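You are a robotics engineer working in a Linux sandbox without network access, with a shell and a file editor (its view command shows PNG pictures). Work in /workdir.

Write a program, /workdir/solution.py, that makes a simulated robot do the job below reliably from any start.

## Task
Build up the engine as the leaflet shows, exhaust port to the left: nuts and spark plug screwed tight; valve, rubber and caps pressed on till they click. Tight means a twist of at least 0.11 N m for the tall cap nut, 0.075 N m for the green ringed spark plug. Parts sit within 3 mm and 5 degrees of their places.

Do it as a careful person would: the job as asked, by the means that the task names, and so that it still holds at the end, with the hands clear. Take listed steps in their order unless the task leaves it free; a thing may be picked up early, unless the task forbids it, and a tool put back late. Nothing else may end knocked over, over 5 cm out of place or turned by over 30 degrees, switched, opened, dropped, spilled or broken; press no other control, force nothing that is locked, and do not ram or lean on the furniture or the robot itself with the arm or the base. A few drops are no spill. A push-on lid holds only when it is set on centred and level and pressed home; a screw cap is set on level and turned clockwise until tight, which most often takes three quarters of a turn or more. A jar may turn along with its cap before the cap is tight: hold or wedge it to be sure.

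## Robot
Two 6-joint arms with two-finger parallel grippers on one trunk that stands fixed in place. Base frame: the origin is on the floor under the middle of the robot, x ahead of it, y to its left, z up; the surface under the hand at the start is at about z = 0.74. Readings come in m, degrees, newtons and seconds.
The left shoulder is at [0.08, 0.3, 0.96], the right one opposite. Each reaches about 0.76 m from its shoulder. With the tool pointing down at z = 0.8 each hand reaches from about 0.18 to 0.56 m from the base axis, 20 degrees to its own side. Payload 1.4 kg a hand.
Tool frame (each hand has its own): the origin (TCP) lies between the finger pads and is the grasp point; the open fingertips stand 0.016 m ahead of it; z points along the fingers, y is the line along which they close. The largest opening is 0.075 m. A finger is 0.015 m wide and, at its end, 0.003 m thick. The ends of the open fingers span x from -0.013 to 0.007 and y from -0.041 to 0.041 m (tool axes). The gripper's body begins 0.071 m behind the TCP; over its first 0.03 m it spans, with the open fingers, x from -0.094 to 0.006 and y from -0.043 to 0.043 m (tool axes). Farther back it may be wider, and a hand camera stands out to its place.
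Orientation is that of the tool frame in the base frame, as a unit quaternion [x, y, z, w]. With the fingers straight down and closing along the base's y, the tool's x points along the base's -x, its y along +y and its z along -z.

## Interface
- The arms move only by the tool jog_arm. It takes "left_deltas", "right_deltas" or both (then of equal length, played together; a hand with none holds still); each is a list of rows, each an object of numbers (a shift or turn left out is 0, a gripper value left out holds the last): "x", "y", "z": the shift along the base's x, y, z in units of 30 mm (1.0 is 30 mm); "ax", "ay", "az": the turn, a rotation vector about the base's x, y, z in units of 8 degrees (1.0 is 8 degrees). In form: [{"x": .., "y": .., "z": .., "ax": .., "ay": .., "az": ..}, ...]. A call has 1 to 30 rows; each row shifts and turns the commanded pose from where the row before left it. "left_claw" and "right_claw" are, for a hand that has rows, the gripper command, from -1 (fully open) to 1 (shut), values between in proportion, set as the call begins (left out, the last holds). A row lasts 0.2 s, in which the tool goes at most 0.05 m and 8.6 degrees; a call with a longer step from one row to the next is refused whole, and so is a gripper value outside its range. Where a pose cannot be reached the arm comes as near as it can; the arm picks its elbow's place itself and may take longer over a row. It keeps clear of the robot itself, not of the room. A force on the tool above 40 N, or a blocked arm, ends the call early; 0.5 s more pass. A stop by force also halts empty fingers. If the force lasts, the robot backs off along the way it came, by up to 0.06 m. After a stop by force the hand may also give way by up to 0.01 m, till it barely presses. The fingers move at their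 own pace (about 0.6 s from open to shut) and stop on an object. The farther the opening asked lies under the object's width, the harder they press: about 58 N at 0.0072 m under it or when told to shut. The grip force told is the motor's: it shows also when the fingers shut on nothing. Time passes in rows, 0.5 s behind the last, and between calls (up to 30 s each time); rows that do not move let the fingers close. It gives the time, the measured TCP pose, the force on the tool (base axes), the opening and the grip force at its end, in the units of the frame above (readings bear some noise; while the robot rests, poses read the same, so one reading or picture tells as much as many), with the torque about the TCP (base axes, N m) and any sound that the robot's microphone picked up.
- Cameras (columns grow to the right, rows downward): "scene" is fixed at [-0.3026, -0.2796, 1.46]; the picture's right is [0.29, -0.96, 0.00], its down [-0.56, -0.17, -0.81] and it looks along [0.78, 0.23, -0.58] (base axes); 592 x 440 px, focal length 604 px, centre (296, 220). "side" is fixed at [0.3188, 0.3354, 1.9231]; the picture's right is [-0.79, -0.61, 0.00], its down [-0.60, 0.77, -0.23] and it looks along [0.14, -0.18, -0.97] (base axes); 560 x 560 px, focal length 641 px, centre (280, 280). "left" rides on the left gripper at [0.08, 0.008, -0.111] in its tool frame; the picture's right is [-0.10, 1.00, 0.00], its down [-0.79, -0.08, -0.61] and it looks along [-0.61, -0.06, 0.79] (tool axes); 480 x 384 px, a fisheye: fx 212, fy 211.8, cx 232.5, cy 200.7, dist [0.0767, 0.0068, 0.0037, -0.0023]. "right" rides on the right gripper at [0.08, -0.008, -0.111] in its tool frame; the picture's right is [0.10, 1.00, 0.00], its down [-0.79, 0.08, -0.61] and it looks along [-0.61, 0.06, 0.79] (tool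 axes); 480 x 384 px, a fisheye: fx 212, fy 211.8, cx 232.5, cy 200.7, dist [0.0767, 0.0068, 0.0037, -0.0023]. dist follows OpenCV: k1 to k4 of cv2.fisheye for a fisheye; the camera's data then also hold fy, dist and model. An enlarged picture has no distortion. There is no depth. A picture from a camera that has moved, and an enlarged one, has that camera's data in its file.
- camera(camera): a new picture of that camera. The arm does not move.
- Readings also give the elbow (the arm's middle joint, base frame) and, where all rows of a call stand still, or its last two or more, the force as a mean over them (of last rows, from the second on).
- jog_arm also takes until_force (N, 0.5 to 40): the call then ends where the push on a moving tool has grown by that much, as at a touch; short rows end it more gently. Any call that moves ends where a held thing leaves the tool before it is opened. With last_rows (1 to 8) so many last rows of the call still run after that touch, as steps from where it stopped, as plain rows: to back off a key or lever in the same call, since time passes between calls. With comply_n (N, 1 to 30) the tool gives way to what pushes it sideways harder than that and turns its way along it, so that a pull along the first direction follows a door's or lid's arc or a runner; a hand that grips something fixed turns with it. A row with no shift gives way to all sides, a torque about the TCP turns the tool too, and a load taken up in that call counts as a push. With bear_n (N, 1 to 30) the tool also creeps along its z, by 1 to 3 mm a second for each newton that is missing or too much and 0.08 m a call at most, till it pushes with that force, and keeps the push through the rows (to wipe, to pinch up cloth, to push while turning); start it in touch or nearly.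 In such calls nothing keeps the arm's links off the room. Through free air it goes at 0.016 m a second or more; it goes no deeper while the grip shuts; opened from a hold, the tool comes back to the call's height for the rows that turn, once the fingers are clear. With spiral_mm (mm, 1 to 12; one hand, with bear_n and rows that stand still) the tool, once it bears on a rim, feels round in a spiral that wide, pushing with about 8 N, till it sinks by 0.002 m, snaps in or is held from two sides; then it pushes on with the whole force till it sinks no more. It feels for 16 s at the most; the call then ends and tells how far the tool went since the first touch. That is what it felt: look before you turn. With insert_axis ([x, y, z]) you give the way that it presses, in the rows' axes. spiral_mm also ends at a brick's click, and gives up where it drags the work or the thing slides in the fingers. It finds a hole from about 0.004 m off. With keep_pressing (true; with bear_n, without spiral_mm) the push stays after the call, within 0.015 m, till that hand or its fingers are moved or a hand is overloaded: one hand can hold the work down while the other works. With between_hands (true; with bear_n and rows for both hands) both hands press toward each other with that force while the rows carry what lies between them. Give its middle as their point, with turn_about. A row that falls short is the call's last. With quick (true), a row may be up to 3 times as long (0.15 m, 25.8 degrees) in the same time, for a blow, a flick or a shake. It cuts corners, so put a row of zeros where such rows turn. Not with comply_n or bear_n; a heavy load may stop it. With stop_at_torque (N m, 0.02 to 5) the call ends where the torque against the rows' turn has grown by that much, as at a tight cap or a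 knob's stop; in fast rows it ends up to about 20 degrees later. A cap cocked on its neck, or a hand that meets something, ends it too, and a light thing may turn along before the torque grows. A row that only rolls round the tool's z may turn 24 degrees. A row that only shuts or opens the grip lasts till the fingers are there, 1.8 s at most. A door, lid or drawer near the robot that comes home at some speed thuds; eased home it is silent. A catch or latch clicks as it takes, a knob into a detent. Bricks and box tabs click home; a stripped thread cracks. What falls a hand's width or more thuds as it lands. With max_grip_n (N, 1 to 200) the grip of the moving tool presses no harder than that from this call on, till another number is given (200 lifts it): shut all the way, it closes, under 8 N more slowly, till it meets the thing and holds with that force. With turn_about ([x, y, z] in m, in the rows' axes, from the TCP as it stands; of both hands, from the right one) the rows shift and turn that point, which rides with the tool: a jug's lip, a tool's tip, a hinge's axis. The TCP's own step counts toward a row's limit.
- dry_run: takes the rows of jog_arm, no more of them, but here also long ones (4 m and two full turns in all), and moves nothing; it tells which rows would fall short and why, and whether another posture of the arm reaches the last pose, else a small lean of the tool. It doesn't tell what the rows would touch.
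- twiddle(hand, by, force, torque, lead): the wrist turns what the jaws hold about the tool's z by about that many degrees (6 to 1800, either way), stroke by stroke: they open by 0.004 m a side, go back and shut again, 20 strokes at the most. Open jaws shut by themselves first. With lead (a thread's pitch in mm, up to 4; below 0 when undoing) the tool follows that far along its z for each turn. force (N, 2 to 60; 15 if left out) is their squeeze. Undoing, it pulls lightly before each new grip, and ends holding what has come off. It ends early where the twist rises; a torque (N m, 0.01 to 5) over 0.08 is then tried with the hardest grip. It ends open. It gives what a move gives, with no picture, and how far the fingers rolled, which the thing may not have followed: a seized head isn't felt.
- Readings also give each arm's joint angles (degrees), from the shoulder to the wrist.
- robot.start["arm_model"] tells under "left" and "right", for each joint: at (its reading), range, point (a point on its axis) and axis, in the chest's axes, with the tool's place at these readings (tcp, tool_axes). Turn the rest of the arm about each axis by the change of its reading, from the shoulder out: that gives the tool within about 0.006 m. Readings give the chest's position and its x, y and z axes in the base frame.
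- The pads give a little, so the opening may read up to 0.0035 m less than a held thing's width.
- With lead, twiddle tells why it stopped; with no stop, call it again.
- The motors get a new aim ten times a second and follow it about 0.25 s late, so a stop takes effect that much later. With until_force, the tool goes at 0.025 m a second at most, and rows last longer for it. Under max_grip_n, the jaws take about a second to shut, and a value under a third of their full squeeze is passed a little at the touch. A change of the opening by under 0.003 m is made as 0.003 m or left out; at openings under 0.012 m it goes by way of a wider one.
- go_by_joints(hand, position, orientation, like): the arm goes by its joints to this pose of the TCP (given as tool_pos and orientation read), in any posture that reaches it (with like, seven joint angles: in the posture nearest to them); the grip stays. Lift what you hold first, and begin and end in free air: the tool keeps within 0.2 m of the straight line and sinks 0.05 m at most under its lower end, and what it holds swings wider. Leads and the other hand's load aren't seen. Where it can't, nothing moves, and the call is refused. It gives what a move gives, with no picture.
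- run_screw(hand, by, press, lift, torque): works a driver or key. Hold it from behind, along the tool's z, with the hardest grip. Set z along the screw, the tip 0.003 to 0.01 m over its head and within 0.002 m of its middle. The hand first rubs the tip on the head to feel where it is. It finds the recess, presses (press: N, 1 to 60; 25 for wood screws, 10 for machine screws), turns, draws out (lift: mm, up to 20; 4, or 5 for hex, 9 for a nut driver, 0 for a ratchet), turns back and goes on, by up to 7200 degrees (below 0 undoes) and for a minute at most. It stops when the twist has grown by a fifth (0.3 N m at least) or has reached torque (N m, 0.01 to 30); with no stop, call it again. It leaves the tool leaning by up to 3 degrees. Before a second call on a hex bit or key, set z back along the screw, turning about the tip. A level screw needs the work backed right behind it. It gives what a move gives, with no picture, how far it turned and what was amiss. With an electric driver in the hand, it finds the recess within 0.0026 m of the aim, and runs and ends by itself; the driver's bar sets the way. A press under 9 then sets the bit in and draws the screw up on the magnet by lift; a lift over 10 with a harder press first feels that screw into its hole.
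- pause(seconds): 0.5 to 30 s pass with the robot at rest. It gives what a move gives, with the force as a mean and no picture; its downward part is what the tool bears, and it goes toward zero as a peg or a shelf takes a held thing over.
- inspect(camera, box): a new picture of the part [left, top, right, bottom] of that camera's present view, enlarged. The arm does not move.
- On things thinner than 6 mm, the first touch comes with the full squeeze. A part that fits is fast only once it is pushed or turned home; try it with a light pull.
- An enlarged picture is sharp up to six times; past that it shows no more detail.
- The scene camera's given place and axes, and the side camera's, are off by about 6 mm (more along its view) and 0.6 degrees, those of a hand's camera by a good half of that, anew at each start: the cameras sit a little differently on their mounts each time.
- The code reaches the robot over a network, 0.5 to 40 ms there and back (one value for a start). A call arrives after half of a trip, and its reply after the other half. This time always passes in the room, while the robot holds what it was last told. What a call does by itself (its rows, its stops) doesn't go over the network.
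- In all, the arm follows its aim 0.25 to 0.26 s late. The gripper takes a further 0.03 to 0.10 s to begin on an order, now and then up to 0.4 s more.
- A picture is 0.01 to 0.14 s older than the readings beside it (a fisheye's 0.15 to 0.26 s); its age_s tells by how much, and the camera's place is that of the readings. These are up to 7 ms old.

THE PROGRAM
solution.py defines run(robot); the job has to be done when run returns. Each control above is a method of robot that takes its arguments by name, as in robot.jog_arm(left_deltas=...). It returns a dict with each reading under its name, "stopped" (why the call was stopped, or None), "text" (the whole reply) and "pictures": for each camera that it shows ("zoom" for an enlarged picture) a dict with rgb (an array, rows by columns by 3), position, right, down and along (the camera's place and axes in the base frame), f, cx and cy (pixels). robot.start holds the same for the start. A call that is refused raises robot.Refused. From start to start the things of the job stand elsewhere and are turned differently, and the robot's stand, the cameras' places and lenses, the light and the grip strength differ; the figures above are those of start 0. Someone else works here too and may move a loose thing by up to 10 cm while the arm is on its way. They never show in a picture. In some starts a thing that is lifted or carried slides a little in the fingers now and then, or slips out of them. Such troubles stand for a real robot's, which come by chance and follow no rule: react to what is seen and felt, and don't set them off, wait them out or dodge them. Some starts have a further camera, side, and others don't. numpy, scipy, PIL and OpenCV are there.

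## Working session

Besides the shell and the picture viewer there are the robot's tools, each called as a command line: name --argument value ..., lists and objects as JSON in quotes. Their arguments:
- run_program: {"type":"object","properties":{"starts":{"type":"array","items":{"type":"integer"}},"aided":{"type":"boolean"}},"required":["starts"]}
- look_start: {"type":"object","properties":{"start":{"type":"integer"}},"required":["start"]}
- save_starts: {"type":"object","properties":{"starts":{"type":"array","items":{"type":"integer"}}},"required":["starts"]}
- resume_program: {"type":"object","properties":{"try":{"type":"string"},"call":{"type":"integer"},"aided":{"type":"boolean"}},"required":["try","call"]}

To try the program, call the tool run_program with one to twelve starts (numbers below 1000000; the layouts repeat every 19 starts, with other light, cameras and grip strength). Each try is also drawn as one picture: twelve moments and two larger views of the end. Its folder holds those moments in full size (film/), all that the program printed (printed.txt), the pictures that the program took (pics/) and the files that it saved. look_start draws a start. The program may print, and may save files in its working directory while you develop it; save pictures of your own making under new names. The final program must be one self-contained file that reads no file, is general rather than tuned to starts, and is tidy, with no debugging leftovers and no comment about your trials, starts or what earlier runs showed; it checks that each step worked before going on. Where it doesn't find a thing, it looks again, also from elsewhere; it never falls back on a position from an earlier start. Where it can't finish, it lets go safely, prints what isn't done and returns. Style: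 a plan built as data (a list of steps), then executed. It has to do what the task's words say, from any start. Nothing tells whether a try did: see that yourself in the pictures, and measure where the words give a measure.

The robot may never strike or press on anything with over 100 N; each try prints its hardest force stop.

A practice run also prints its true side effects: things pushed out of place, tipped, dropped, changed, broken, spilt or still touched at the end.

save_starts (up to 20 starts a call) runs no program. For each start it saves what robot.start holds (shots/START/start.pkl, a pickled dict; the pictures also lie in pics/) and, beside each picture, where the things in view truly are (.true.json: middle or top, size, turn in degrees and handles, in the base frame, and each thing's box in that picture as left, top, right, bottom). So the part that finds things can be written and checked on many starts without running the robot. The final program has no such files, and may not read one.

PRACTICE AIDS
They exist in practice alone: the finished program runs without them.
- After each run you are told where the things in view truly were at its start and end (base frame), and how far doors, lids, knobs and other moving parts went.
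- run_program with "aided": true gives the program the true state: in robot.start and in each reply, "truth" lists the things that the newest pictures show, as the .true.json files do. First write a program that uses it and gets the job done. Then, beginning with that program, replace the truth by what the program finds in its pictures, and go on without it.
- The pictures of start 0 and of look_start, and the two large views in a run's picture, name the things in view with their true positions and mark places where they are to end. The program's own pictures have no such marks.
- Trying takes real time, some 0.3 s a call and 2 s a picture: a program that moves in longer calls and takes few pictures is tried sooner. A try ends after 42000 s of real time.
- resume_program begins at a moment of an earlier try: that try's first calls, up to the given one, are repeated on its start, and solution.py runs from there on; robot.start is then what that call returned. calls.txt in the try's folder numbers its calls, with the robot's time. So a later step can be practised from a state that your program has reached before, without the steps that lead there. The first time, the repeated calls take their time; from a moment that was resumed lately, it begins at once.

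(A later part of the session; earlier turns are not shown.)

```bash
cd /workdir; cat src/h_skills.py
```

```text
# ---------------------------------------------------------------- handling parts

class Hands(Survey):
    """Taking parts up and putting them down."""

    def examine(self, arm, part, slack=0.012, doubt=0.005, twists=(0, -6, 6, -12, 12)):
        """Find a resting part again in a close picture. Gives its match, or None if other things hide it."""
        view, start = arm.picture(part.centre(), part.shape.radius + slack), part.T.copy()
        motions = [about(part.centre(), rot(Z * a * DEG)) for a in twists]
        whole, shown, sure = (len(visible(view, part, covers, 999)[0])
                              for covers in ([], self.covers(arm), self.covers(arm) + [self.room.trunk]))
        if shown < 0.25 * whole + 10:
            return None
        match = refind(view, part, self.covers(arm), part.spun(motions), slack, np.array([doubt, doubt, 0.0015]),
                       (1.5 * DEG, 1.5 * DEG, 8 * DEG), np.eye(3))[0]
        trace('examine', part.name, match, G6(start, part.T))
        show(view, [part], 'examine')
        if match < 0.6:
            part.T = start
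        return match if match >= 0.6 or sure > 0.7 * shown else None

    def examine_load(self, arm):
        """Find how the part sits in the fingers. Tells whether it was made out."""
        part, axes = arm.load, arm.hand.T[:3, :3]
        arm.check_load()
        start, tips, best = part.T.copy(), apply(arm.hand.T, [0, 0, 0.01]), (0.5, part.T.copy())
        for slack, most, handicap in ((0.006, 12, 0), (0.016, 30, 0.06)):
            view = arm.picture(part.centre(), part.shape.radius + slack + 0.002)
            motions = [about(tips, rot(axes[:, 1] * a * DEG)) for a in sorted(range(-most, most + 1, 6), key=abs)]
            match, edges = refind(view, part, self.covers(arm), part.spun(motions), slack, np.array([0.25, 0.1, 0.25]) * slack,
                                  (2 * DEG, 5 * DEG, 3 * DEG), axes)
            trace('load', part.name, match, edges, G6(start, part.T), 'opening', arm.opening * 1000)
            show(view, [part], 'load')
            best = max(best, (match * min(edges / 30, 1) - handicap, part.T), key=lambda result: result[0])
            part.T = start
            if match > part.kind.plain:
                break
        part.T = best[1]
        if part.shape.radius > 0.04 and best[0] < part.kind.plain:
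            return hunt(view, part, self.covers(arm), tips, axes, best[0], part.kind.plain + 0.08) > 0.6
        return best[0] > 0.5

    def get_level(self, arm, point):
        """Learn from a wide picture of the big things round a point how high the hand is."""
        view = arm.picture(point, 0.16)
        bodies = [body for body in self.things(BLOCK, BOARD, RACK) if norm(body.centre() - point) < 0.2]
        free = [arm.hand.doubt(0.002, 0.005)] + [body.doubt((0.003, 0.003, 1e-5), (1e-5, 1e-5, 0.02)) for body in bodies]
        fit([(view, body) for body in bodies + [self.engine]], free, self.covers(arm), reach=6 * MM)
        trace('level', G6(arm.hand.prior, arm.hand.T))
        arm.learn()

    def grasp(self, move, part, force):
        """Shut the fingers on a part, with a look at it from several heights on the way down."""
        arm, start, way = move.arm, part.T, exit_way(part.T @ move.grasp)

        def tool(height):
            return shifted(part.spun_to(start) @ move.grasp, height * way)

        arm.other.park()
        arm.jaws(move.opening)
        heights = [0.08, HOVER, 0.014]
        path, room = arm.postures(np.array([tool(height) for height in np.linspace(0.08, HOVER, 4)]))
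        if room.min() < 2 * DEG or arm.free(path) < 2 * MM:
            del heights[0]
        arm.travel(arm.postures(tool(heights[0]))[0], rest=3)
        self.get_level(arm, part.centre())
        seen = False
        for height in heights:
            if height < heights[0]:
                arm.glide(tool(height), step=0.007, rest=3, free=True)
            match = self.examine(arm, part, *((0.004, 0.001) if seen else (0.012, 0.002)))
            if match is not None and match < 0.6 and seen:
                match = self.examine(arm, part, 0.012, 0.002)
            if match is not None and match < (0.42 if seen else 0.6) and height <= HOVER:
                raise Trouble(f"the {part.name} is not where it was")
            seen |= match is not None and match >= 0.6
        arm.glide(tool(MM), step=0.005)
        thin = part.shape.high[2] < 3 * MM
        arm.settle(tool(-0.5 * MM * thin), tries=9)
        if thin and gap(tool(0), arm.hand.T)[2] > 0.4 * MM:
            arm.sink(arm.hand.T[:3, 3], gap(tool(0), arm.hand.T)[2] + 0.6 * MM)
        arm.jaws(0, force, rows=7)
        trace('grip', arm.opening * 1000, 'of', move.width * 1000, arm.reply[arm.side + '_grasp_force'], G6(tool(0), arm.hand.T))
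        if not 0.55 * move.width < arm.opening < move.width + (9 if move.drag else 4) * MM:
            arm.jaws(move.opening, rows=4)
            arm.lift(HOVER * way)
            raise Trouble(f"the fingers have missed the {part.name}")
        return (inv(arm.hand.T) @ tool(0))[1, 3] * Y

    def take(self, move, part):
        """Pick a part up. Tells whether it was made out in the fingers."""
        arm, way = move.arm, exit_way(part.T @ move.grasp)
        centring = self.grasp(move, part, part.kind.grip)
        part.T, part.parent = shifted(move.skew @ inv(arm.hand.T) @ part.T, -centring), arm.hand
        arm.load, arm.gripped = part, arm.opening
        arm.lift(HOVER * way, rest=3)
        arm.retreat()
        return self.examine_load(arm)

    def drag(self, move, part):
        """Slide a part over the bench to where it can be picked up."""
        arm = move.arm
        self.grasp(move, part, 20)
        self.examine(arm, part, 0.02, twists=range(-36, 37, 6))
        motions = way_nearer(arm, part)
        poses, pull = motions @ arm.hand.T, unit(apply(motions[-1], part.centre()) - part.centre())
        path = arm.divided([arm.q, *arm.postures(poses)[0]], 0.008, 3 * DEG)[1:]
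        trace('drag', pull, G6(part.T, motions[-1] @ part.T), len(path))
        arm.follow(path, push=np.outer(np.linspace(1, 0.5, len(path)), arm.leaning(0.7 * part.kind.weight * pull, poses[0, :3, 3])))
        trace('dragged', arm.opening * 1000, G6(poses[-1], arm.hand.T))
        if arm.opening > 0.5 * move.width:
            part.T = motions[-1] @ part.T
        arm.play([arm.q] * 2)
        arm.jaws(move.opening, rows=4)
        arm.lift(HOVER * exit_way(arm.hand.T), step=0.006)
        arm.retreat()

    def rake(self, part):
        """Draw a part that no hand can take into the open, with the fingertips on its top."""
        (arm, T, shift), centre = plan_rake(self.arms, part), part.centre()
        trace('rake', arm.side, shift * 1000, angle(T[:3, 2], -Z) / DEG)
        arm.other.park()
        arm.jaws(0, 20, rows=3)
        arm.travel(arm.postures(shifted(T, HOVER * exit_way(T)))[0], rest=3)
        self.get_level(arm, centre)
        self.examine(arm, part, doubt=0.002)
        T = shifted(T, part.centre() - centre + 4 * MM * Z)
        arm.glide(T, step=0.007, free=True)
        arm.settle(T)
        arm.sink(part.centre(), 6 * MM)
        path = arm.postures(np.array([shifted(arm.hand.T, shift * share) for share in np.linspace(0.1, 1, 10)]))[0]
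        arm.follow(path, push=arm.leaning(-2 * Z, part.centre()))
        arm.play([arm.q])
        arm.lift(HOVER * Z)
        arm.retreat()
        part.T = shifted(part.T, 0.7 * shift)

    def release(self, arm, rise=HOVER, margin=3 * MM):
        arm.load.hand_over(None)
        arm.load = None
        arm.play([arm.q] * 2)
        arm.jaws(min(arm.opening + 2 * margin + 1.5 * MM, MOST_OPEN), rows=4)
        arm.lift(rise * exit_way(arm.hand.T), step=0.006, rest=3)

    def put_down(self, arm, planned=None):
        """Set the load on the bench: as planned, if the hold allows it."""
        part = arm.load
        for _ in range(3):
            spin = None if planned is None else Station(arm, part, planned, taking=False).best()
            T, hold = way_down(arm) if spin is None else planned @ spin, part.T
            arm.travel(arm.postures(shifted(T, 0.025 * Z) @ inv(hold))[0], rest=3)
            self.examine_load(arm)
            T = T @ inv(part.spun_to(hold)) @ part.T
            if norm(between(hold, part.spun_to(hold)) * SPAN) < 4 * MM:
                break
        self.get_level(arm, T[:3, 3])
        arm.glide(shifted(T, 4 * MM * Z) @ inv(part.T), step=0.007, rest=0)
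        arm.glide(shifted(T, -4 * MM * Z) @ inv(part.T), step=0.002)
        trace('put down', spin is not None, G6(T, part.world()))
        self.release(arm, margin=5 * MM)
        part.T = pose((*part.T[:2, 3], T[2, 3]), T[:3, :3])
        part.T = part.rested(self.room)

    def recover(self, keep=None):
        """Bring both hands into the open, and empty but for a part that may be kept."""
        for arm in self.arms:
            if arm.load is not None:
                arm.play([arm.q] * 3)
            if arm.has_lost():
                arm.load.hand_over(None)
                arm.load = None
            if arm.load is None and arm.reply[arm.side + "_grasp_force"] > 4:
                arm.jaws(min(arm.opening + 0.008, MOST_OPEN), rows=4)
            arm.retreat()
        for arm in self.arms:
            if arm.load not in (None, keep):
                arm.other.park()
                self.put_down(arm)


# ---------------------------------------------------------------- fitting parts

class Fitter(Hands):
    """Work at the engine."""

    def __init__(self, robot):
        super().__init__(robot)
        self.tips, self.watched = None, False

    def marks(self, point):
        """The things on the engine by which a camera finds its place near a point."""
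        self.tips = self.tips or Body("tips", stud_tips_shape(), np.eye(4), self.engine)
        return [self.engine, self.tips] + [body for body in self.room.bodies if getattr(body, "fitted", False)
                                           and norm(body.centre() - point) < 0.07 + 1.5 * body.shape.radius]

    def wide_view(self, arm, point):
        """A picture of a point and of much of the engine."""
        view = arm.picture((point + self.place(30, 0, 70)) / 2, 0.11)
        view.covers += self.covers(arm)
        return view

    def lock_on(self, view, marks):
        """Fit a hand's pose to the marks in its picture, from further first guesses if need be. Gives the match."""
        arm, pairs, results = view.arm, [(view, body) for body in marks], []
        told = arm.hand.T

        def first_guesses():
            yield told
            yield arm.modelled()
            for body in sorted(marks, key=lambda body: -len(visible(view, body, [], 999)[0]))[:2]:
                arm.hand.T = arm.modelled()
                shrink = max(2, round(0.0007 / view.pixel_size(body.centre())))
                for _, _, glance in guesses(view, body, [], [np.eye(4)], 20, shrink):
                    yield inv(glance) @ arm.modelled()

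        for guess in first_guesses():
            arm.hand.T = guess
            arm.hand.doubt(0.003, 0.01)
            fit(pairs, [arm.hand], reach=6 * MM)
            match = overall(fit(pairs, [arm.hand], reach=1.5 * MM))
            results.append((match - 0.03 * bool(results) - 4 * norm(gap(told, arm.hand.T)[:3]), match, arm.hand.T))
            if match > 0.78:
                break
        _, match, arm.hand.T = max(results, key=lambda result: result[0])
        trace('lock', arm.side, np.array([r[1] for r in results]), G6(told, arm.hand.T))
        if match < 0.5:
            arm.hand.T = told
        return match

    def orient(self, arm, point):
        """Learn from a wide picture of the engine where the hand is. Gives the match."""
        match = self.lock_on(self.wide_view(arm, point), self.marks(point))
        arm.learn()
        return match

    def watch(self, arm, mouth, path):
        """Bring the other arm's camera to where it sees a mouth from the side. Tells whether it got there."""
        part, point = arm.load, mouth[:3, 3]
        hand = Frame(shifted(mouth, 3 * MM * Z) @ inv(part.T))
        bodies = [Body(body.name, body.shape, body.T, hand) for body in arm.cover()]
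        bodies += [body for body in self.room.bodies if body is not part]
        ahead = unit(point - apply(hand.T, arm.mount[:3, 3]))
        held = Body(part.name, part.shape, part.T, hand)

        def want(eyes):
            return 6 * (unit(point - eyes) @ ahead) ** 2

        def sees(share, eye):
            points = apply(held.world(), part.shape.outline(apply(inv(held.world()), eye))[0])
            points = points[thinned(len(points), 200)]
            points = points[unhidden(eye, points, [held], held)]
            rim = point + level(polygon(4 * MM, 6), 1.5 * MM)
            return unhidden(eye, points, bodies).mean() > share and unhidden(eye, rim, bodies).mean() > 0.8

        for share in (0.55, 0.3):
            if arm.other.face(point, (0.19, 0.3), (10, 42), want, functools.partial(sees, share), path):
                arm.other.play([arm.other.q])
                return True
        return False

    def close_ups(self, arm, point, radius):
        """Pictures of a point from the hand that holds the load, and from the one that watches."""
        views = [one.picture(point, radius) for one in [arm, arm.other][:1 + self.watched]]
        for view in views:
            view.covers += self.covers(view.arm)
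        return views

    def triangulate(self, arm):
        """Find with both cameras how the load sits, from many first guesses of its tilt and its distance."""
        part, start, axes, results = arm.load, arm.load.world(), arm.hand.T[:3, :3], []
        own, other = self.close_ups(arm, part.centre(), part.shape.radius + 0.012)
        sight = unit(part.centre() - own.eye())
        tilts = range(-32, 33, 8) if part.shape.radius < 0.025 else (0,)
        motions = [shifted(about(part.centre(), rot(axes[:, 1] * tilt * DEG)), far * MM * sight)
                   for tilt in tilts for far in np.arange(-9, 10, 1.5)]
        for motion in [np.eye(4)] + [motion for _, motion, _ in guesses(other, part, [], motions, 2, 2, keep=5)]:
            part.place(motion @ start)
            part.doubt((0.002, 0.0006, 0.002), (2 * DEG, 5 * DEG, 3 * DEG), axes)
            fit([(own, part), (other, part)], [part], reach=1.5 * MM)
            matches = fit([(own, part), (other, part)], [part], reach=MM)
            results.append((np.mean([m if edges > 20 else 0.5 for m, edges in matches]) - 0.015 * bool(results), part.world()))
        match, T = max(results, key=lambda result: result[0])
        part.place(T if match > 0.6 else start)
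        trace('triangulate', np.array([m for m, _ in results]), G6(start, part.world()))
        for view in (own, other): show(view, [part], 'triangulate')

    def make_out(self, arm, point):
        """Find the hands' poses and that of the load from scratch."""
        self.orient(arm, point)
        self.watched = self.watched and self.orient(arm.other, point) > 0.55
        self.examine_load(arm)
        if self.watched:
            self.triangulate(arm)

    def line_up(self, arm, point):
        """Find how the load stands to the engine, from a wide picture and close ones. Gives the load's match."""
        part, marks = arm.load, self.marks(point)
        arm.check_load()
        wide = self.wide_view(arm, point)
        views = self.close_ups(arm, (point + part.centre()) / 2, max(0.04, part.shape.radius + 0.005))
        self.lock_on(wide, marks)
        loose = 1.0 if len(visible(views[0], part, [], 99)[0]) > 30 else 0.15
        free = [arm.hand.doubt(0.002, 0.007), arm.other.hand.doubt(0.0005, 0.001),
                part.doubt(loose * np.array([2, 0.6, 2]) * MM, loose * np.array([1, 3, 2]) * DEG, arm.hand.T[:3, :3])]
        free += [body.doubt((0.3 * MM, 0.3 * MM, 1e-5), (1e-4, 1e-4, 0.3 * DEG)) for body in marks[2:]]
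        scene = [(view, body) for view in views + [wide] for body in marks]
        fit(scene, free, reach=1.5 * MM)
        fit([(view, part) for view in views], [part], reach=3 * MM)
        results = fit([(view, part) for view in views] + scene, free, reach=MM)
        trace('line up', np.array(results[:len(views)]).T.ravel(), 'marks', np.array([overall(results[len(views) + k * len(marks):][:len(marks)]) for k in range(len(views) + 1)]), G6(arm.hand.prior, arm.hand.T)[:3], G6(arm.other.hand.prior, arm.other.hand.T)[:3], 'part', G6(part.prior, part.T))
        for view in views: show(view, [part] + marks, 'line up', view.covers)
        arm.learn()
        arm.other.hand.T = arm.other.hand.prior
        for body in marks[2:]:
            body.T = blend(body.prior, body.T, 0.3 * (overall(results[len(views):]) > 0.75))
        return min([match for match, edges in results[:len(views)] if edges > 20], default=0.0)

    def follow_load(self, arm, point):
        """Keep track of how the load stands to the engine. Tells whether it was made out."""
        if self.line_up(arm, point) > 0.6:
            return True
        self.make_out(arm, point)
        return self.line_up(arm, point) > 0.45

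    def align(self, arm, mouth, play, rounds=12):
        """Bring the load in line with a pose some millimetres under it. Gives its height over that pose."""
        part, blind = arm.load, 0
        lever = float(np.clip(part.shape.radius, 0.018, 0.04))
        for count in range(rounds + 1):
            blind += not self.follow_load(arm, mouth()[:3, 3])
            if blind > 2:
                raise Trouble(f"the {part.name} cannot be made out over its seat")
            way, error = arm.sinking(part.world()[:3, 3]), gap(part.world(), part.over(mouth()))
            height = -error[2]
            shoulder = arm.linkage.jacobian(arm.q, part.world()[:3, 3])[:, 1]
            error -= shoulder * error[2] / shoulder[2]
            trace('off', error[:2] * 1000, 'height', height * 1000, error[3:] / DEG)
            if not 2.5 * MM < height < 10 * MM:
                error[:3] += way * (height - 6 * MM) / -way[2]
            error[3:5] *= max(0, 1 - 1.7 * DEG / max(norm(error[3:5]), 1e-9))
            weights = np.diag([1, 1, 1, lever, lever, lever if part.kind.order else 0])
            weights[:3, :3] -= 0.7 * np.outer(way, way)
            if count == rounds or norm(weights @ error) < play * (1 + count / 16):
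                return height
            if norm(weights @ error) > 5 * MM:
                self.bring_to(arm, mouth(), 7 * MM)
            else:
                arm.nudge_by(error, part.world()[:3, 3], weights)

    def bring_to(self, arm, T, height, **options):
        arm.glide(shifted(arm.load.over(T), height * Z) @ inv(arm.load.T), step=0.005, **options)

    def depth_in(self, arm, mouth):
        """How deep the load is in an opening; below zero if it is not in line with it, or not to be made out."""
        if not self.follow_load(arm, mouth()[:3, 3]):
            return -1.0
        error = gap(arm.load.over(mouth()), arm.load.world())
        way = arm.sinking(arm.load.world()[:3, 3])
        trace('lowered', error * np.repeat([1000, 1 / DEG], 3))
        astray = min(norm(error[:2]), norm(error[:2] - way[:2] * error[2] / way[2]))
        return max(-error[2], 0) if astray < (4 if arm.load.kind.weight else 2.5) * MM else -astray

    def insert(self, arm, mouth, step, guided):
        """Bring the load over a pose at which it enters an opening, and lower it into that.

        A guided load is on the studs already, and cannot be far off."""
        part = arm.load
        for count in range(4):
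            arm.anchor()
            if count or not guided:
                self.make_out(arm, mouth()[:3, 3])
            self.bring_to(arm, mouth(), 7.5 * MM, free=not guided)
            height = self.align(arm, mouth, step.play * MM * (1 + 0.5 * guided), 3 if guided else 12)
            arm.sink(part.world()[:3, 3], height + step.depth * MM)
            depth = self.depth_in(arm, mouth)
            if 0 <= depth < step.enough * MM:
                arm.shake(part.world()[:3, 3], 1.3 * MM, 0, step.push)
                depth = self.depth_in(arm, mouth)
            if depth >= step.enough * MM:
                return
            self.bring_to(arm, mouth(), 12 * MM)
        raise Trouble(f"the {part.name} does not go on")

    def look_from(self, arm, part, eyes):
        """Take an arm's camera to where it sees a part on the engine, away from these earlier places."""
        covers = [body for body in self.room.bodies if body is not part]
        points = apply(part.world(), part.shape.edges[thinned(len(part.shape.edges), 60), :3])

        def want(places):
            return sum(5 * np.exp(-np.sum((places - eye) ** 2, 1) / 0.12 ** 2) for eye in eyes)

        arm.other.park()
        return arm.face(part.centre(), (0.17 + part.shape.radius, 0.3 + part.shape.radius), (25, 75), want,
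                        lambda eye: unhidden(eye, points, covers).mean() > 0.3)

    def locate(self, arm, part, poses):
        """Find which of these poses, roughly, a part on the engine has. Tells whether it has one."""
        point, eyes = apply(poses[0], part.shape.middle), []
        for count in range(4):
            part.place(poses[0])
            if count and not self.look_from(arm, part, eyes):
                arm = arm.other
                continue
            eyes.append(apply(arm.hand.T, arm.mount[:3, 3]))
            if self.orient(arm, point) < 0.55:
                continue
            view, results = arm.picture(point, part.shape.radius + 0.015), []
            for T in poses:
                part.place(T)
                fit([(view, part)], [part.doubt(2 * MM, 4 * DEG)], self.covers(arm), reach=3 * MM)
                match, edges = fit([(view, part)], [part], self.covers(arm), MM)[0]
                results.append((match * min(edges / 25, 1), part.world()))
            match, T = max(results, key=lambda result: result[0])
            part.place(T if match > 0.62 else poses[0])
            trace('locate', part.name, np.array([m for m, _ in results]), G6(poses[0], T))
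            show(view, [part], 'locate', self.covers(arm))
            if match > 0.62:
                return True
        return False

    def touch(self, part, spot, opening, dislike=lambda poses: 0):
        """Set the fingertips of one hand on a spot of a part, given in the part's frame. Gives the arm."""
        point = apply(part.world(), spot)
        poses = fingertips(point + MM * Z)
        rise = max(HOVER, self.place(0, 0, STUD_TOP + 10)[2] - point[2]) if opening == STRADDLE else HOVER
        arm, T = best_touch(self.arms, poses, steepness(poses) + dislike(poses), opening, [part], rise)
        if arm is None:
            raise Trouble(f"no hand reaches the {part.name}")
        arm.other.park()
        arm.jaws(opening, 20, rows=3)
        arm.travel(arm.postures(shifted(T, rise * Z))[0], rest=3)
        self.orient(arm, point)
        arm.glide(shifted(T, 5 * MM * Z), step=0.008, free=True)
        self.orient(arm, point)
        arm.settle(shifted(T, 4 * MM * Z))
        arm.sink(point, 7 * MM)
        return arm

    def stroke(self, part, seat, thread):
        """The arm and the hand poses of the longest clockwise stroke that can be made on a seated part."""
        options = []
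        for arm, lean in itertools.product(self.arms, range(24, 72, 6)):
            hold = pinch((0, 0, thread.height), Y, 0, thread.reach, [lean])[0][0]
            yaws = heading(seat[:3, 3] - arm.linkage.foot) - np.arange(-16, 17) * STRIDE
            poses = poses_of(seat[:3, 3], turns(2, yaws)) @ hold
            q, room = arm.linkage.readings(poses)
            room = np.minimum(room, arm.linkage.readings(poses_of(poses[:, :3, 3] + (thread.rise + 8) * MM * Z, poses[:, :3, :3]))[1])
            gaps = np.array([arm.clearance(one[None], thread.opening, [part]) if r > 0 else -1 for one, r in zip(q, room)])
            costs = 2 * np.exp(-np.maximum(room, 0) / (5 * DEG)) + np.exp(-np.maximum(gaps, -MM) / (1.5 * MM))
            costs[(room < 3 * DEG) | (gaps < -MM)] = np.inf
            for steps in (16, 12, 8):
                windows = np.lib.stride_tricks.sliding_window_view(costs, steps + 1).max(1)
                first = int(windows.argmin())
                if windows[first] < np.inf:
                    options.append((16 / steps + lean / 90 + windows[first], arm, poses[first:first + steps + 1]))
        if not options:
            raise Trouble(f"no hand can turn the {part.name}")
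        return min(options, key=lambda option: option[0])[1:]

    def gauge(self, arm, part, seat, height):
        """How high a part on its thread stands over its seat; the expected height if it is not to be made out."""
        self.orient(arm, seat[:3, 3])
        start = shifted(part.over(seat), height * Z)
        part.place(start)
        view = arm.picture(part.centre(), part.shape.radius + 0.01)
        match = refind(view, part, self.covers(arm), part.spun([np.eye(4)]), 0.004, np.array([0.0005, 0.0005, 0.003]),
                       (2 * DEG, 2 * DEG, 10 * DEG), np.eye(3))[0]
        show(view, [part], 'gauge')
        trace('gauge', match, gap(seat, part.world())[:3] * 1000, 'tilt', angle(part.world()[:3, 2], Z) / DEG, 'phase', heading(part.world()[:3, 0]) / DEG % 60)
        if match < 0.6:
            part.place(start)
        return gap(seat, part.world())[2]

    def turn_once(self, arm, poses, thread, force=None):
        """Make a stroke that pushes down with a force, or an idle one over the part. Gives the twist at two points.

        It begins and ends over the first pose: open fingers that turn beside the part would catch on it."""
        high = poses_of(poses[:, :3, 3] + thread.rise * MM * Z, poses[:, :3, :3])
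        path, grip, twists = arm.postures(high)[0], {}, []
        arm.anchor()
        if force:
            for _ in range(3):
                arm.settle(high[0], 2.5 * MM, 3)
                arm.glide(poses[0], step=0.006, rest=1)
                trace('  down', G6(poses[0], arm.hand.T))
                if norm(gap(poses[0], arm.hand.T)[:3]) < 6 * MM:
                    break
                arm.glide(high[0], step=0.006)
            arm.settle(poses[0], 3 * MM, 2)
            path, grip = arm.postures(poses)[0], dict(wait=6, **arm.claw(0, thread.grip))
        for piece, options in ((path[1:-4], grip), (path[-4:], {})):
            arm.follow(piece, rest=1, push=arm.leaning(-(force or 0) * Z, poses[0, :3, 3]), **options)
            twists.append(arm.reply[arm.side + "_ft_torque"][2])
            trace('  twist', twists[-1], arm.opening * 1000, G6(arm.linkage.true(piece[-1])[2], arm.linkage.true(arm.q)[2]))
            if arm.opening < 0.008:
                raise Trouble("the fingers have missed it in a stroke")
        back = arm.postures(high[::-1])[0]
        rising = np.linspace(path[-1], back[0], 4)[[1, 2, 3, 3]]
        arm.follow(np.vstack([rising, back]), wait=3, **arm.claw(thread.opening))
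        return np.array(twists)

    def screw(self, part, seat, thread):
        """Turn a part that stands on its thread till it sinks no more and the fingers slip. Tells whether it is tight."""
        arm, poses = self.stroke(part, seat, thread)
        trace('stroke', arm.side, len(poses), angle(poses[0, :3, 2], -Z) / DEG)
        strokes, sinks = round(64 / (len(poses) - 1)), (len(poses) - 1) * STRIDE / (2 * math.pi) * thread.pitch
        height = gap(seat, part.world())[2]

        def stroke():
            return poses_of(poses[:, :3, 3] + height * Z, poses[:, :3, :3])

        arm.other.park()
        arm.jaws(thread.opening)
        arm.travel(arm.postures(shifted(stroke()[0], (thread.rise + 8) * MM * Z))[0], rest=3)
        height = before = self.gauge(arm, part, seat, height)
        arm.glide(shifted(stroke()[0], thread.rise * MM * Z), step=0.006)
        easy, slips, stalls = [self.turn_once(arm, stroke(), thread)], 0, 0
        for count in range(1, 10 * strokes):
            twists = self.turn_once(arm, stroke(), thread, min(2 + 2 * stalls, 6))
            slips = slips + 1 if np.max(twists - np.median(easy, 0)) > thread.twist else 0
            if not slips:
                easy.append(twists)
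                height = max(height - sinks, min(height, 0))
            if count % strokes == 0 or slips == 3:
                height = self.gauge(arm, part, seat, height)
            if count % strokes == 0:
                stalls, before = (stalls + 1 if before - height < 0.35 * strokes * sinks else 0), height
            firm = slips + 1.5 * stalls
            if firm >= 2.5 and height < 1.3 * MM or firm >= 7:
                break
        arm.lift(0.012 * Z)
        return firm >= 2.5 and height < 2.5 * MM
```

```bash
cd /workdir; cat src/i_plan.py src/j_job.py; cat src/gr_finder.py
```

```text
# ---------------------------------------------------------------- the plan

# Each step puts a part on its seat, a point in the frame of the part that bears it. At each of its gates (heights
# over the seat) the part enters something: it is lined up to within its play, and lowered by a depth, or at least
# by enough; where it sticks, it is stirred under a push. The fingers take it so low over the seat, and then
# finish the work. Lengths are in mm, the push is in N.
Step = collections.namedtuple("Step", "kind bearer seat gates play depth enough push low finish")

PLAN = [
    Step(OIL_CAP, None, (140, -12, 77.8), [10.2], 0.6, 6, 1.3, 6, 0, "press"),
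    Step(VALVE, None, (86, 0, 62), [26], 0.8, 12, 6, 4, 0, "press"),
    Step(RUBBER, VALVE, (0, 0, 34), [10], 0.7, 7, 3.5, 9, 0, "press"),
    *[Step(DOWEL, None, (x, y, 87), [STUD_TOP - 87], 0.65, 7, 3, 3, 6, "drop") for x, y in STUDS[:2]],
    Step(BASE_GASKET, None, (0, 0, DECK), [STUD_TOP - DECK], 0.9, 7, 3, 2, 48, "aim"),
    Step(BARREL, None, (0, 0, 83.5), [STUD_TOP - 93.5, 48.7, 10], 1.0, 7, 3, 4, 0, "bed"),
    Step(HEAD_GASKET, None, (0, 0, 157.5), [STUD_TOP - 157.5], 0.55, 7, 3, 2, 6, "drop"),
    Step(HEAD, None, (0, 0, 159), [STUD_TOP - 159], 0.7, 7, 3, 4, 0, "bed"),
    *[Step(WASHER, None, (x, y, 171), [STUD_TOP - 171], 0.5, 4.5, 1.3, 3, 9.5, "drop") for x, y in STUDS],
    *[Step(NUT, None, (x, y, 173.5), [STUD_TOP - 173.5], 0.6, 6, 2, 3, 2, "screw") for x, y in STUDS],
    Step(PLUG, HEAD, (0, 0, 0), [12], 0.8, 6, 2, 3, 3, "screw"),
    Step(PLUG_CAP, PLUG, (0, 0, 40), [29], 0.7, 7, 3.5, 7, 0, "press"),
]


# ---------------------------------------------------------------- carrying the plan out

class Job(Fitter):
    """Does the steps of a plan, checks each, and tries again where one goes wrong."""

    def __init__(self, robot):
        super().__init__(robot)
        self.done, self.part, self.placed, self.clicks, self.clicked = 0, None, False, 0, False
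        self.tried = []

    def seat(self, step, spin=np.eye(4), height=0.0):
        """The pose of a step's part, so many mm over its seat."""
        bearer = self.engine if step.bearer is None else self.things(step.bearer)[0]
        return pose(apply(bearer.world(), np.array(step.seat) * MM) + height * MM * Z, self.engine.T[:3, :3]) @ spin

    def goal(self, step, part, arm):
        """The station at which an arm fits a part."""
        point = self.seat(step)[:3, 3]

        def extra(arm, poses):
            cost = steepness(poses) * (step.finish == "press")
            for T in self.tried:
                cost += 2 * np.exp(-np.sum((poses[:, :3, :3] - T[:3, :3]) ** 2, (1, 2)) / 0.6)
            if step.kind in (DOWEL, NUT):
                cost += 1.5 * (unit(point - (poses @ arm.mount)[:, :3, 3])[:, 2] < -0.94)
            if step.kind is BARREL:
                cost[poses[:, 2, 2] > -math.cos(43 * DEG)] = np.inf
            if step.finish == "screw":
                cost += np.minimum(((np.arccos(-poses[:, 2, 2]) - 36 * DEG) / (25 * DEG)) ** 2 + (poses[:, 2, 0] > 0), 1.5)
                cost += sum(0.4 * (arm.linkage.readings(about(point, rot(-Z * a)) @ poses)[1] < 3 * DEG) for a in (0.7, 1.5))
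            return cost

        return Station(arm, part, self.seat(step, height=step.low), self.headroom(step), False, extra)

    def headroom(self, step):
        return (step.gates[0] - step.low) * MM + 0.02

    def moves(self, step, part):
        return plan_moves(self.arms, part, [self.goal(step, part, arm).screen() for arm in self.arms])

    # ---- getting a part into the hand

    def renew(self, part):
        """Have a close look at a loose part, and look for it if it has gone."""
        return self.look_at(part) or self.search(part.kind, part.centre())

    def choose(self, step):
        """The part to take next, which may be one that is in the way, and the move for it."""
        if not self.loose(step.kind):
            self.search(step.kind, None if self.part is None else self.part.centre())
        parts, options = self.loose(step.kind), []
        for part in sorted(parts, key=lambda one: (one is not self.part, norm(one.centre() - self.engine.centre()))):
            options.append((self.moves(step, part)[1] if len(parts) > 1 else 0, part))
            if options[-1][0] < 2 * REGRASP_COST + 2:
                break
        part = min(options, key=lambda option: option[0])[1]
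        self.part = self.renew(part)
        self.part.shunned = part.shunned
        moves, cost = self.moves(step, self.part)
        trace('plan', self.part.name, cost, describe(self, moves))
        arm = self.nearest_arm(self.part.centre())
        if step.kind.drags.any() and (not moves or cost > 4 and norm((self.part.centre() - arm.linkage.foot)[:2]) > 0.64):
            moves = [move for move in [plan_drag(arm, self.part)] if move] or moves
            trace('drag plan', describe(self, moves))
        if moves:
            return self.part, moves[0]
        return self.clear_way(step, self.part)

    def clear_way(self, step, part):
        """A loose part that keeps the hands from another, and the move that takes it aside; else that other and None."""
        others = [body for body in self.room.bodies if isinstance(getattr(body, "kind", None), Kind)
                  and not body.fitted and body is not part and norm(body.centre() - part.centre()) < 0.2]
        for other in sorted(others, key=lambda body: norm(body.centre() - part.centre()) - body.shape.radius):
            self.room.bodies.remove(other)
            helps = self.moves(step, part)[0]
            self.room.bodies.append(other)
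            if helps and plan_aside(self.arms, other):
                other = self.renew(other)
                move = plan_aside(self.arms, other)
                if move:
                    return other, move
        return part, None

    def make_room(self, plan):
        """Take those loose parts aside that will be out of reach once the tall parts of a plan are on."""
        tall = [Body("ghost", step.kind.shape, self.seat(step)) for step in plan if step.kind.weight]
        for part in self.loose(NUT) + self.loose(WASHER) + self.loose(PLUG) + self.loose(PLUG_CAP):
            bodies, now = self.room.bodies, awkwardness(self.arms, part, part.T)
            self.room.bodies = [body for body in bodies if body not in self.things(BARREL, HEAD)] + tall
            later = awkwardness(self.arms, part, part.T)
            self.room.bodies = bodies
            trace('room', part.name, now, later)
            if later > now + 3:
                part = self.renew(part)
                move = plan_aside(self.arms, part)
                if move:
                    self.take(move, part)
                    self.put_down(move.arm, move.goal)

    def fetch(self, step):
        """Take a step's part, putting it down on the way where need be. Gives the arm and the part's spin."""
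        for arm in self.arms:
            if arm.load is not None:
                arm.other.park()
                spin = self.goal(step, arm.load, arm).best() if self.examine_load(arm) else None
                if spin is not None:
                    return arm, spin
                self.put_down(arm)
        for _ in range(8):
            part, move = self.choose(step)
            if move is None:
                self.rake(part)
                continue
            try:
                seen = self.drag(move, part) if move.drag else self.take(move, part)
            except Trouble:
                holds = part.kind.holds
                part.shunned = part.shunned + np.exp(-np.sum((holds - holds[move.hold]) ** 2, (1, 2)) / 0.15)
                raise
            if move.drag:
                continue
            spin = self.goal(step, part, move.arm).best() if move.final and seen else None
            if spin is not None:
                return move.arm, spin
            self.put_down(move.arm, None if move.final else move.goal)
        raise Trouble(f"no hold on the {step.kind.name} serves")

    # ---- putting it on

    def put_on(self, step, arm, spin):
        """Take the load to its seat and let it go there."""
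        part, gate = arm.load, step.gates[0]
        for _ in range(3):
            hold = part.T
            high = self.seat(step, spin, gate + (45 if part.kind.weight else 22))
            arm.travel(arm.postures(high @ inv(hold))[0], rest=3)
            self.examine_load(arm)
            spin = spin @ inv(part.spun_to(hold)) @ part.T
            if norm(between(hold, part.spun_to(hold)) * SPAN) < 3 * MM:
                break
            spin = self.goal(step, part, arm).best()
            if spin is None:
                raise Trouble(f"the {part.name} has shifted in the fingers")
        way = [self.seat(step, spin, height) @ inv(part.T) for height in np.linspace(step.low, gate + 40, 4)]
        self.tried.append(way[0])
        self.watched = self.watch(arm, self.seat(step, spin, gate), arm.postures(np.array(way))[0])
        trace('watched', self.watched)
        self.clicks = arm.clicks
        for gate in step.gates:
            self.insert(arm, lambda: self.seat(step, spin, gate), step, gate != step.gates[0])
        finish = {"drop": self.drop, "aim": self.aim, "bed": self.bed, "press": self.press, "screw": self.start}
        try:
            finish[step.finish](step, arm, spin)
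        except Trouble as trouble:
            print(f"{part.name}: {trouble}")
        self.clicked = arm.clicks > self.clicks
        if step.finish == "press" and not self.clicked:
            if self.depth_in(arm, lambda: self.seat(step, spin, gate)) < step.enough * MM:
                raise Trouble(f"the {part.name} has not gone in")
        self.placed = True
        self.release(arm, max(self.headroom(step), HOVER))
        return arm

    def drop(self, step, arm, spin):
        if gap(self.seat(step), arm.load.world())[2] > (step.low + 3) * MM:
            self.bring_to(arm, self.seat(step, spin), step.low * MM)

    def aim(self, step, arm, spin):
        self.bring_to(arm, self.seat(step, spin), (step.low + 2) * MM)
        self.align(arm, lambda: self.seat(step, spin, step.low - 4), 0.55 * MM, 6)

    def bed(self, step, arm, spin):
        part = arm.load
        self.bring_to(arm, self.seat(step, spin), -2 * MM)
        for force in (3, 5, 7, 9):
            self.follow_load(arm, part.world()[:3, 3])
            trace('bed', G6(self.seat(step, spin), part.world()))
            if self.standing(step, part) < 1.5 * MM:
                break
            arm.shake(part.centre(), 2 * MM, 4 * DEG, force + part.kind.weight / 2)

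    def press(self, step, arm, spin):
        part = arm.load
        if gap(self.seat(step), part.world())[2] > 6 * MM:
            self.bring_to(arm, self.seat(step, spin), 2 * MM)
        arm.jaws(0, rows=3)
        for force in (12, 20, 28, 36):
            if arm.clicks > self.clicks:
                break
            arm.press(part.world()[:3, 3], force)
            trace('press', force, arm.clicks, G6(self.seat(step, spin), part.world()), said(arm.reply))

    def start(self, step, arm, spin):
        """Set the load on its thread, and give it a first turn if there is room for that."""
        part, point = arm.load, self.seat(step)[:3, 3]
        arm.sink(part.world()[:3, 3], 3 * MM)
        arm.other.park()
        poses = np.array([about(point, rot(-Z * k * STRIDE)) @ arm.hand.T for k in range(1, 9)])
        path, room = arm.postures(poses)
        room = np.minimum(room, arm.postures(poses_of(poses[:, :3, 3] + HOVER * exit_way(poses), poses[:, :3, :3]))[1])
        able = [left > 3 * DEG and arm.clearance(q[None], arm.opening + 0.008, [part]) > 2 * MM for q, left in zip(path, room)]
        count = (able + [False]).index(False)
        trace('start', count * 7.5, G6(self.seat(step, spin), part.world()))
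        if count:
            arm.follow(path[:count], rest=1, push=arm.leaning(-2 * Z, point))

    # ---- seeing that it is home

    def standing(self, step, part):
        """How high the highest point of a part's base is over its seat."""
        base = level(polygon(0.7 * part.shape.high[0], 8), 0)
        return float(apply(part.world(), base)[:, 2].max() - self.seat(step)[2, 3])

    def secure(self, step, arm):
        """See that the part which has been let go is home, and help it there if it is not."""
        part = self.part
        spin = min(part.kind.spins, key=lambda spin: norm(gap(self.seat(step, spin), part.world())[3:]))
        for force in (25, 35, 45, 55, None):
            if not self.locate(arm, part, self.hangs(step, spin)):
                self.placed = False
                raise Trouble(f"the {part.name} is not at its seat")
            if step.finish == "screw":
                if self.screw(part, self.seat(step), THREADS[part.kind]):
                    return
                raise Trouble(f"the {part.name} is not tight")
            height = self.standing(step, part)
            trace('standing', height * 1000, self.clicked)
            if height < 2.5 * MM and (self.clicked or step.finish != "press" or force is None):
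                return
            if force is not None:
                arm = self.thumb(part, force) if step.finish == "press" else self.tamp(step, part, spin)
        raise Trouble(f"the {part.name} does not go home")

    def hangs(self, step, spin):
        """The seat, and the poses in which a part may hang over it."""
        if step.finish == "screw":
            return [self.seat(step, spin @ turn(Z, a * DEG), height) for height in (6, 3, 0, 9) for a in (0, 20, 40)]
        poses = [self.seat(step, spin, height) for height in (0, 4, 8, 11)]
        if step.kind.order == 4:
            across = self.engine.T[:3, :3] @ unit(X - Y)
            poses += [about(poses[1][:3, 3], rot(across * way * 7 * DEG)) @ self.seat(step, spin, 5.5) for way in (1, -1)]
        return poses

    def thumb(self, part, force):
        """Press on the top of a part with the fingertips."""
        top = part.shape.high[2] * Z
        arm = self.touch(part, top, PRESS_OPENINGS.get(part.kind, 0.0))
        clicks = arm.clicks
        arm.press(apply(part.world(), top), force)
        trace('thumb', force, said(arm.reply))
        self.clicked |= arm.clicks > clicks
        arm.lift(HOVER * Z, rest=3)
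        return arm

    def tamp(self, step, part, spin):
        """Push a hanging part down and towards its place, with a finger on each side of the stud where it is highest."""
        seat, top = self.seat(step, spin), min(part.shape.high[2], 0.012 if part.kind is HEAD else 1)
        spots = [apply(inv(seat), self.place(x, y)) * [1, 1, 0] + top * Z for x, y in STUDS]
        spot = max((spot for spot in spots if norm(spot[:2]) < part.shape.radius), key=lambda spot: apply(part.world(), spot)[2])
        point, out = apply(part.world(), spot), unit((apply(seat, spot) - self.place(0, 0)) * [1, 1, 0])
        arm = self.touch(part, spot, STRADDLE if part.kind is not DOWEL else 0.008, lambda poses: 2 * (poses[:, :3, 1] @ out) ** 2)
< truncated lines 288-339 >
...ach less that of the bench.
HUES = [("bench", 0, 0, -0.15), ("grey", -0.2, -0.15, 0), ("grey", -0.05, 0, -1.5), ("wood", 0.03, 0.21, 0.1),
        ("wood", -0.02, 0.09, 0.65), ("yellow", 0.03, 0.5, 0), ("copper", 0.29, 0.33, 0), ("copper", 0.15, 0.15, 0.7),
        ("green", -0.6, 0.1, 0), ("red", 0.35, -0.08, -0.1), ("scarlet", 0.85, 0.1, -0.1)]
HUE_SCALE = np.array([9, 9, 1.3], np.float32)


def fill(canvas, pixels):
    outline = cv2.convexHull(np.round(np.clip(pixels, -2e4, 2e4) * 8).astype(np.int32))
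    cv2.fillConvexPoly(canvas, outline, 1, shift=3)


def bench_tint(views, cells):
    """The commonest colour that these views show at points of the bench."""
    samples = np.vstack([view.tints(cells, view.covers) for view in views])
    samples = samples[thinned(len(samples), 1500)]
    alike = np.linalg.norm(samples[:, None, :2] - samples[:, :2], axis=2) < 0.06
    warm = samples[:, :2].sum(1) > np.quantile(samples[:, :2].sum(1), 0.1) + 0.15
    return np.median(samples[alike[np.argmax(alike.sum(1) * (0.3 + warm))]], axis=0)


def hue_shares(rgb, bench):
    """For each named colour: how surely, out of 255, each pixel has it."""
    colour, named = tint(rgb) - np.float32(bench), collections.defaultdict(float)
    apart = np.array([np.sum(((colour - np.float32(hue[1:])) * HUE_SCALE) ** 2, -1) for hue in HUES])
    shares = np.exp(apart.min(0) - apart)
    for hue, share in zip(HUES, shares / shares.sum(0)):
        named[hue[0]] += share
    return {name: np.uint8(255 * share + 0.5) for name, share in named.items()}


class Chart:
    """A view at half size, sorted by colour, with masks for what is accounted for."""

    def __init__(self, view, room):
        self.view = view
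        self.shares = hue_shares(cv2.resize(view.soft, None, fx=0.5, fy=0.5, interpolation=cv2.INTER_AREA), view.arm.bench)
        self.masks = collections.defaultdict(self.blank)
        self.paint(self.masks["bench"], apply(room.engine.T, level(list(itertools.product(*zip(*BENCH))), 0)))
        for *centre, radius in view.limbs:
            self.paint(self.masks["blind"], centre + radius * 1.3 * np.vstack([np.eye(3), -np.eye(3)]))
        for body in view.covers + [room.trunk] + room.bodies:
            self.add(body)

    def blank(self):
        return np.zeros(self.shares["bench"].shape, np.uint8)

    def pixels(self, points):
        return (self.view.project(points) - 0.5) / 2

    def paint(self, canvas, points):
        """Fill the outline of the convex solid with these corners, as far as it is ahead of the camera."""
        camera = self.view.frame.world()
        depth = (points - camera[:3, 3]) @ camera[:3, 2] - 0.01
        near, far = points[depth <= 0], points[depth > 0]
        share = depth[depth > 0, None] / (depth[depth > 0, None] - depth[depth <= 0])
        if len(far):
            cuts = far[:, None] + share[..., None] * (near - far[:, None])
            fill(canvas, self.pixels(np.vstack([far, cuts.reshape(-1, 3)])))

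    def add(self, body):
        T = body.world()
        for corners, colour in zip(body.shape.hulls, body.shape.colours):
            self.paint(self.masks[colour if colour in ("wood", "red") else "blind"], apply(T, corners))

    def evidence(self, hues):
        """Up to 0.5 where a thing of these colours shows, down to -0.5 where it does not."""
        wide, narrow = ({name: change(self.masks[name], np.ones((5, 5), np.uint8)) for name in ("wood", "red", "blind")}
                        for change in (cv2.dilate, cv2.erode))
        share = sum(self.shares[hue] / 255 * (1 - wide.get(hue, 0)) for hue in hues)
        if hues is GREY:
            share = share + self.shares["bench"] / 510 * (narrow["wood"] | narrow["red"])
        return np.where(wide["blind"] | (1 - self.masks["bench"]), -0.04, share - 0.5).astype(np.float32)

    def shows(self, points):
        """The share of the points that are in plain sight."""
        inside = self.view.inside(self.view.project(points))
        columns, rows = np.round(self.pixels(points[inside])).astype(int).T
        return np.sum(self.masks["blind"][rows, columns] == 0) / len(points)


class Finder:
    """Finds things in a set of views, and adds them to the room."""

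    def __init__(self, room, views):
        self.room, self.charts = room, [Chart(view, room) for view in views]
        self.hands = list(dict.fromkeys(view.frame.parent for view in views))

    def add(self, body):
        self.room.bodies.append(body)
        for chart in self.charts:
            chart.add(body)

    def best_charts(self, point, radius, most=3):
        """The charts, one for each place of the camera, that show a ball best."""
        ring, worths = point + level(np.vstack([polygon(0.75 * radius, 8), [0, 0]]), 0), {}
        for chart in self.charts:
            share, view = chart.shows(ring), chart.view
            worth = share ** 3 / max(view.pixel_size(point), radius / 100) * unit(view.eye() - point)[2]
            if share > 0.3 and worth > worths.get(view.frame.parent, (0,))[0]:
                worths[view.frame.parent] = worth, chart
        ranked = sorted(worths.values(), key=lambda item: -item[0])
        return [chart for worth, chart in ranked[:most] if worth > 0.2 * ranked[0][0]]

    def spots(self, sort, most):
        """Where there are patches of a sort's colour that could be a thing of that sort."""
        size, found = np.sort(sort.shape.high - sort.shape.low), []
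        for chart in self.charts:
            patches = cv2.morphologyEx((chart.found > 0.1).astype(np.uint8), cv2.MORPH_OPEN, np.ones((2, 2), np.uint8))
            _, _, stats, middles = cv2.connectedComponentsWithStats(patches)
            for area, pixel in zip(stats[1:, 4], middles[1:] * 2 + 0.5):
                point = chart.view.on_level(pixel, TABLE + size[0] / 2)
                point = chart.view.on_level(pixel, self.room.floor(point[None])[0] + size[0] * 0.7)
                share = area * (2 * chart.view.pixel_size(point)) ** 2 / (size[1] * size[2])
                if 0.08 < share < 4 and area > 8:
                    found.append((min(share, 0.5, 1 / share) / chart.view.pixel_size(point) ** 0.3, point))
        spots, points, worth = [], np.array([point for _, point in found]), np.array([worth for worth, _ in found])
        while len(spots) < most and worth.any():
            near = np.linalg.norm(points[:, None] - points, axis=2) < 0.004 + 0.4 * sort.shape.radius
            group = near[np.argmax(near @ worth * (worth > 0))] * worth
            spots.append(group @ points / group.sum())
            worth[group > 0] = 0
        return spots

    def weigh(self, charts, shape, poses, slack):
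        """Shift each pose to where the shape's upper faces best cover its colour. Gives the areas and poses."""
        centre = np.mean([apply(T, shape.middle) for T in poses], 0)
        centre[2] = min(centre[2], TABLE + 0.045)
        cell = max(shape.radius / 16, 0.7 * MM)
        half, reach, patches, results = 26, math.ceil(slack / cell), [], []
        steps = np.arange(-half - reach, half + reach + 1) * cell
        grid = centre + np.stack(np.broadcast_arrays(steps, steps[:, None], 0.0), -1)
        for chart in charts:
            patch = cv2.remap(chart.found, chart.pixels(grid).astype(np.float32), None, cv2.INTER_LINEAR, borderValue=-0.04)
            patches.append(patch * np.float32(unit(chart.view.eye() - centre)[2] * cell ** 2 / len(charts)))
        ends = np.cumsum([len(hull) for hull in shape.hulls])[:-1]
        for T in poses:
            corners, total = apply(T, shape.corners), 0
            upper = np.split(shape.distance(shape.corners + T[2, :3] * MM) > 0.3 * MM, ends)
            for chart, patch in zip(charts, patches):
                eye = chart.view.eye()
                flat = eye + (corners - eye) * (centre[2] - eye[2]) / np.minimum(corners[:, 2:] - eye[2], -0.02)
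                whole, tops = np.zeros((2, 2 * half + 1, 2 * half + 1), np.uint8)
                for pixels, top in zip(np.split((flat - centre)[:, :2] / cell + half, ends), upper):
                    fill(whole, pixels)
                    if top.any():
                        fill(tops, pixels[top])
                total = total + cv2.matchTemplate(patch, np.float32(0.25 * whole + 0.75 * tops), cv2.TM_CCORR)
            area, shift = best_shift(total, cell)
            results.append((area, shifted(T, [*shift, 0])))
        return sorted(results, key=lambda result: -result[0])

    def candidates(self, charts, sort, spot):
        """The likeliest poses near a spot, each with the area that it accounts for and whether it lies flat."""
        shape, step = sort.shape, (5 if sort.shape.radius > 0.05 else 10) * DEG

        def placed(rests, point, sink=0.0):
            poses = [shifted(T, point * [1, 1, 0]) for rest in rests for T in sort.turned(rest, step)]
            return [shifted(self.room.dropped(shape, T), (sort.lift - sink) * Z) for T in poses]

        def best(poses, slack):
            first = self.weigh(charts, shape, poses, slack)
            other = [item for item in first if angle(first[0][1][:3, 0] + 2 * first[0][1][:3, 2],
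                                                     item[1][:3, 0] + 2 * item[1][:3, 2]) > 50 * DEG]
            return first[:1] + other[:1]

        found = []
        for rest in sort.rests:
            middle = spot
            for slack in (0.008 + 0.6 * shape.radius, 0.3 * shape.radius)[:1 + (shape.radius > 0.1)]:
                middle = apply(best(placed([rest], middle), slack)[0][1], shape.middle)
            for sink in {0.0, sort.lift}:
                found += [(area, T, True) for area, T in best(placed([rest], middle, sink), 0.2 * shape.radius)]
        middle = apply(max(found, key=lambda item: item[0])[1], shape.middle)
        floors = self.room.floor(middle + level(polygon(shape.radius, 12), 0))
        if sort.slants and floors.max() > TABLE:
            found += [(area, T, False) for area, T in best(placed(sort.slants, middle), 0.3 * shape.radius)]
        if floors.max() > TABLE + 0.02:
            steep = [T for T in sort.rests + sort.slants if T[2, 2] > 0.7]
            for sink in (0.012, 0.027):
                found += [(area, T, False) for area, T in best(placed(steep, spot, sink), 0.6 * shape.radius)]
        return found

    def refine(self, charts, body, flat):
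        """Fit a body's edges. Gives the share of them that were found, and their number."""
        views = [chart.view for chart in charts]
        hands, pairs = [view.frame.parent for view in views], [(view, body) for view in views]
        before, covers = [hand.T for hand in hands], self.room.bodies + [self.room.trunk]
        slack, tilt = 0.003 + 0.04 * body.shape.radius, (0.7 if flat else 8) * DEG
        body.doubt((slack, slack, 0.0003 if flat else 0.004), (tilt, tilt, 6 * DEG), np.eye(3))
        free = [body] + [hand.doubt(0.6 * MM, 1e-4) for hand in hands]
        fit(pairs, free, covers, slack, 200)
        results = np.array(fit(pairs, free, covers, MM, 200))
        for hand, T in zip(hands, before):
            hand.T = T
        return results[:, 0] @ results[:, 1] / max(results[:, 1].sum(), 1), results[:, 1].mean()

    def clashes(self, body, others):
        inside = apply(body.T, (body.shape.skin[:, :3] + body.shape.middle) / 2)
        return any(np.mean(other.shape.distance(apply(inv(other.world()), inside)) < 0) > 0.05 for other in others)

    def judge(self, sort, spot, hint=None):
        """The best thing of a sort near a spot or at a hinted pose, or None."""
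        charts, shape = self.best_charts(spot, sort.shape.radius), sort.shape
        if not charts:
            return None
        full = 0.35 * np.prod(np.sort(shape.high - shape.low)[1:])

        def tried(T, flat):
            body = Part(sort, T)
            match, count = self.refine(charts, body, flat)
            area = self.weigh(charts, shape, [body.T], 1e-6)[0][0] / full
            body.flat, body.merit = flat, 0.5 + (match - 0.5) * min(count / 50, 1) + 0.2 * np.clip(area, 0, 1.5) + 0.03 * flat
            body.support = (match - 0.4) * count ** 0.5 + 3 * area + 0.3 * flat
            trace('  cand', sort.name, apply(inv(self.room.engine.T), body.centre()) * 1000, angle(body.T[:3, 2], Z) / DEG, flat, area, match, count, body.merit, body.support)
            return body

        found = self.candidates(charts, sort, spot) if hint is None else [(1.0, hint, True)]
        most = max(area for area, _, _ in found)
        bodies = [tried(T, flat) for area, T, flat in found if area > 0.25 * most > 0]
        solid = [body for body in self.room.bodies if body.name != "block"]
        bodies = [body for body in bodies if body.merit > 0.74 and not self.clashes(body, solid)]
        if bodies:
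            best = max(bodies, key=lambda body: body.merit)
            twins = [best.T @ twin for twin in sort.twins]
            twins = [T for T in twins if not best.flat or any(abs(T[2, 2] - rest[2, 2]) < 0.1 for rest in sort.rests)]
            return max([best] + [tried(T, best.flat) for T in twins], key=lambda body: body.support)
        return None

    def find(self, wanted, hints=(), spots=None):
        """Look for things of sorts that share their colours; the list names a sort once for each thing.

        Hints are pairs of a sort and a pose at which it is likely to be. With spots, it looks only there."""
        wanted, found = list(wanted), []
        for chart in self.charts:
            chart.found = chart.evidence(wanted[0].hues)
        results = [self.judge(sort, apply(T, sort.shape.middle), T) for sort, T in hints if sort in wanted]
        results += [self.judge(sort, spot) for sort in dict.fromkeys(wanted)
                    for spot in spots or self.spots(sort, 2 + 2 * len(wanted))]
        for body in sorted(filter(None, results), key=lambda body: -body.merit):
            if not self.clashes(body, found):
                trace(' found', body.name, apply(inv(self.room.engine.T), body.centre()) * 1000, angle(body.T[:3, 2], Z) / DEG, body.merit, body.kind in wanted)
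            if body.kind in wanted and not self.clashes(body, found):
                wanted.remove(body.kind)
                found.append(body)
                self.add(body)
        return found

    def align(self, bodies):
        """Make the places of the camera agree with each other on the big things."""
        engine = self.room.engine
        pairs = [(chart.view, body) for body in [engine] + bodies
                 for chart in self.best_charts(body.centre(), 0.7 * body.shape.radius, len(self.hands))]
        free = [hand.doubt(1.5 * MM, 0.25 * DEG) for hand in self.hands]
        for body in bodies:
            body.T = pose((*body.T[:2, 3], TABLE), rot(Z * heading(body.T[:3, 0])))
            free.append(body.doubt((0.003, 0.003, 1e-5), (1e-5, 1e-5, 0.02)))
        fit(pairs, free, self.room.bodies, 4 * MM, 250)
```

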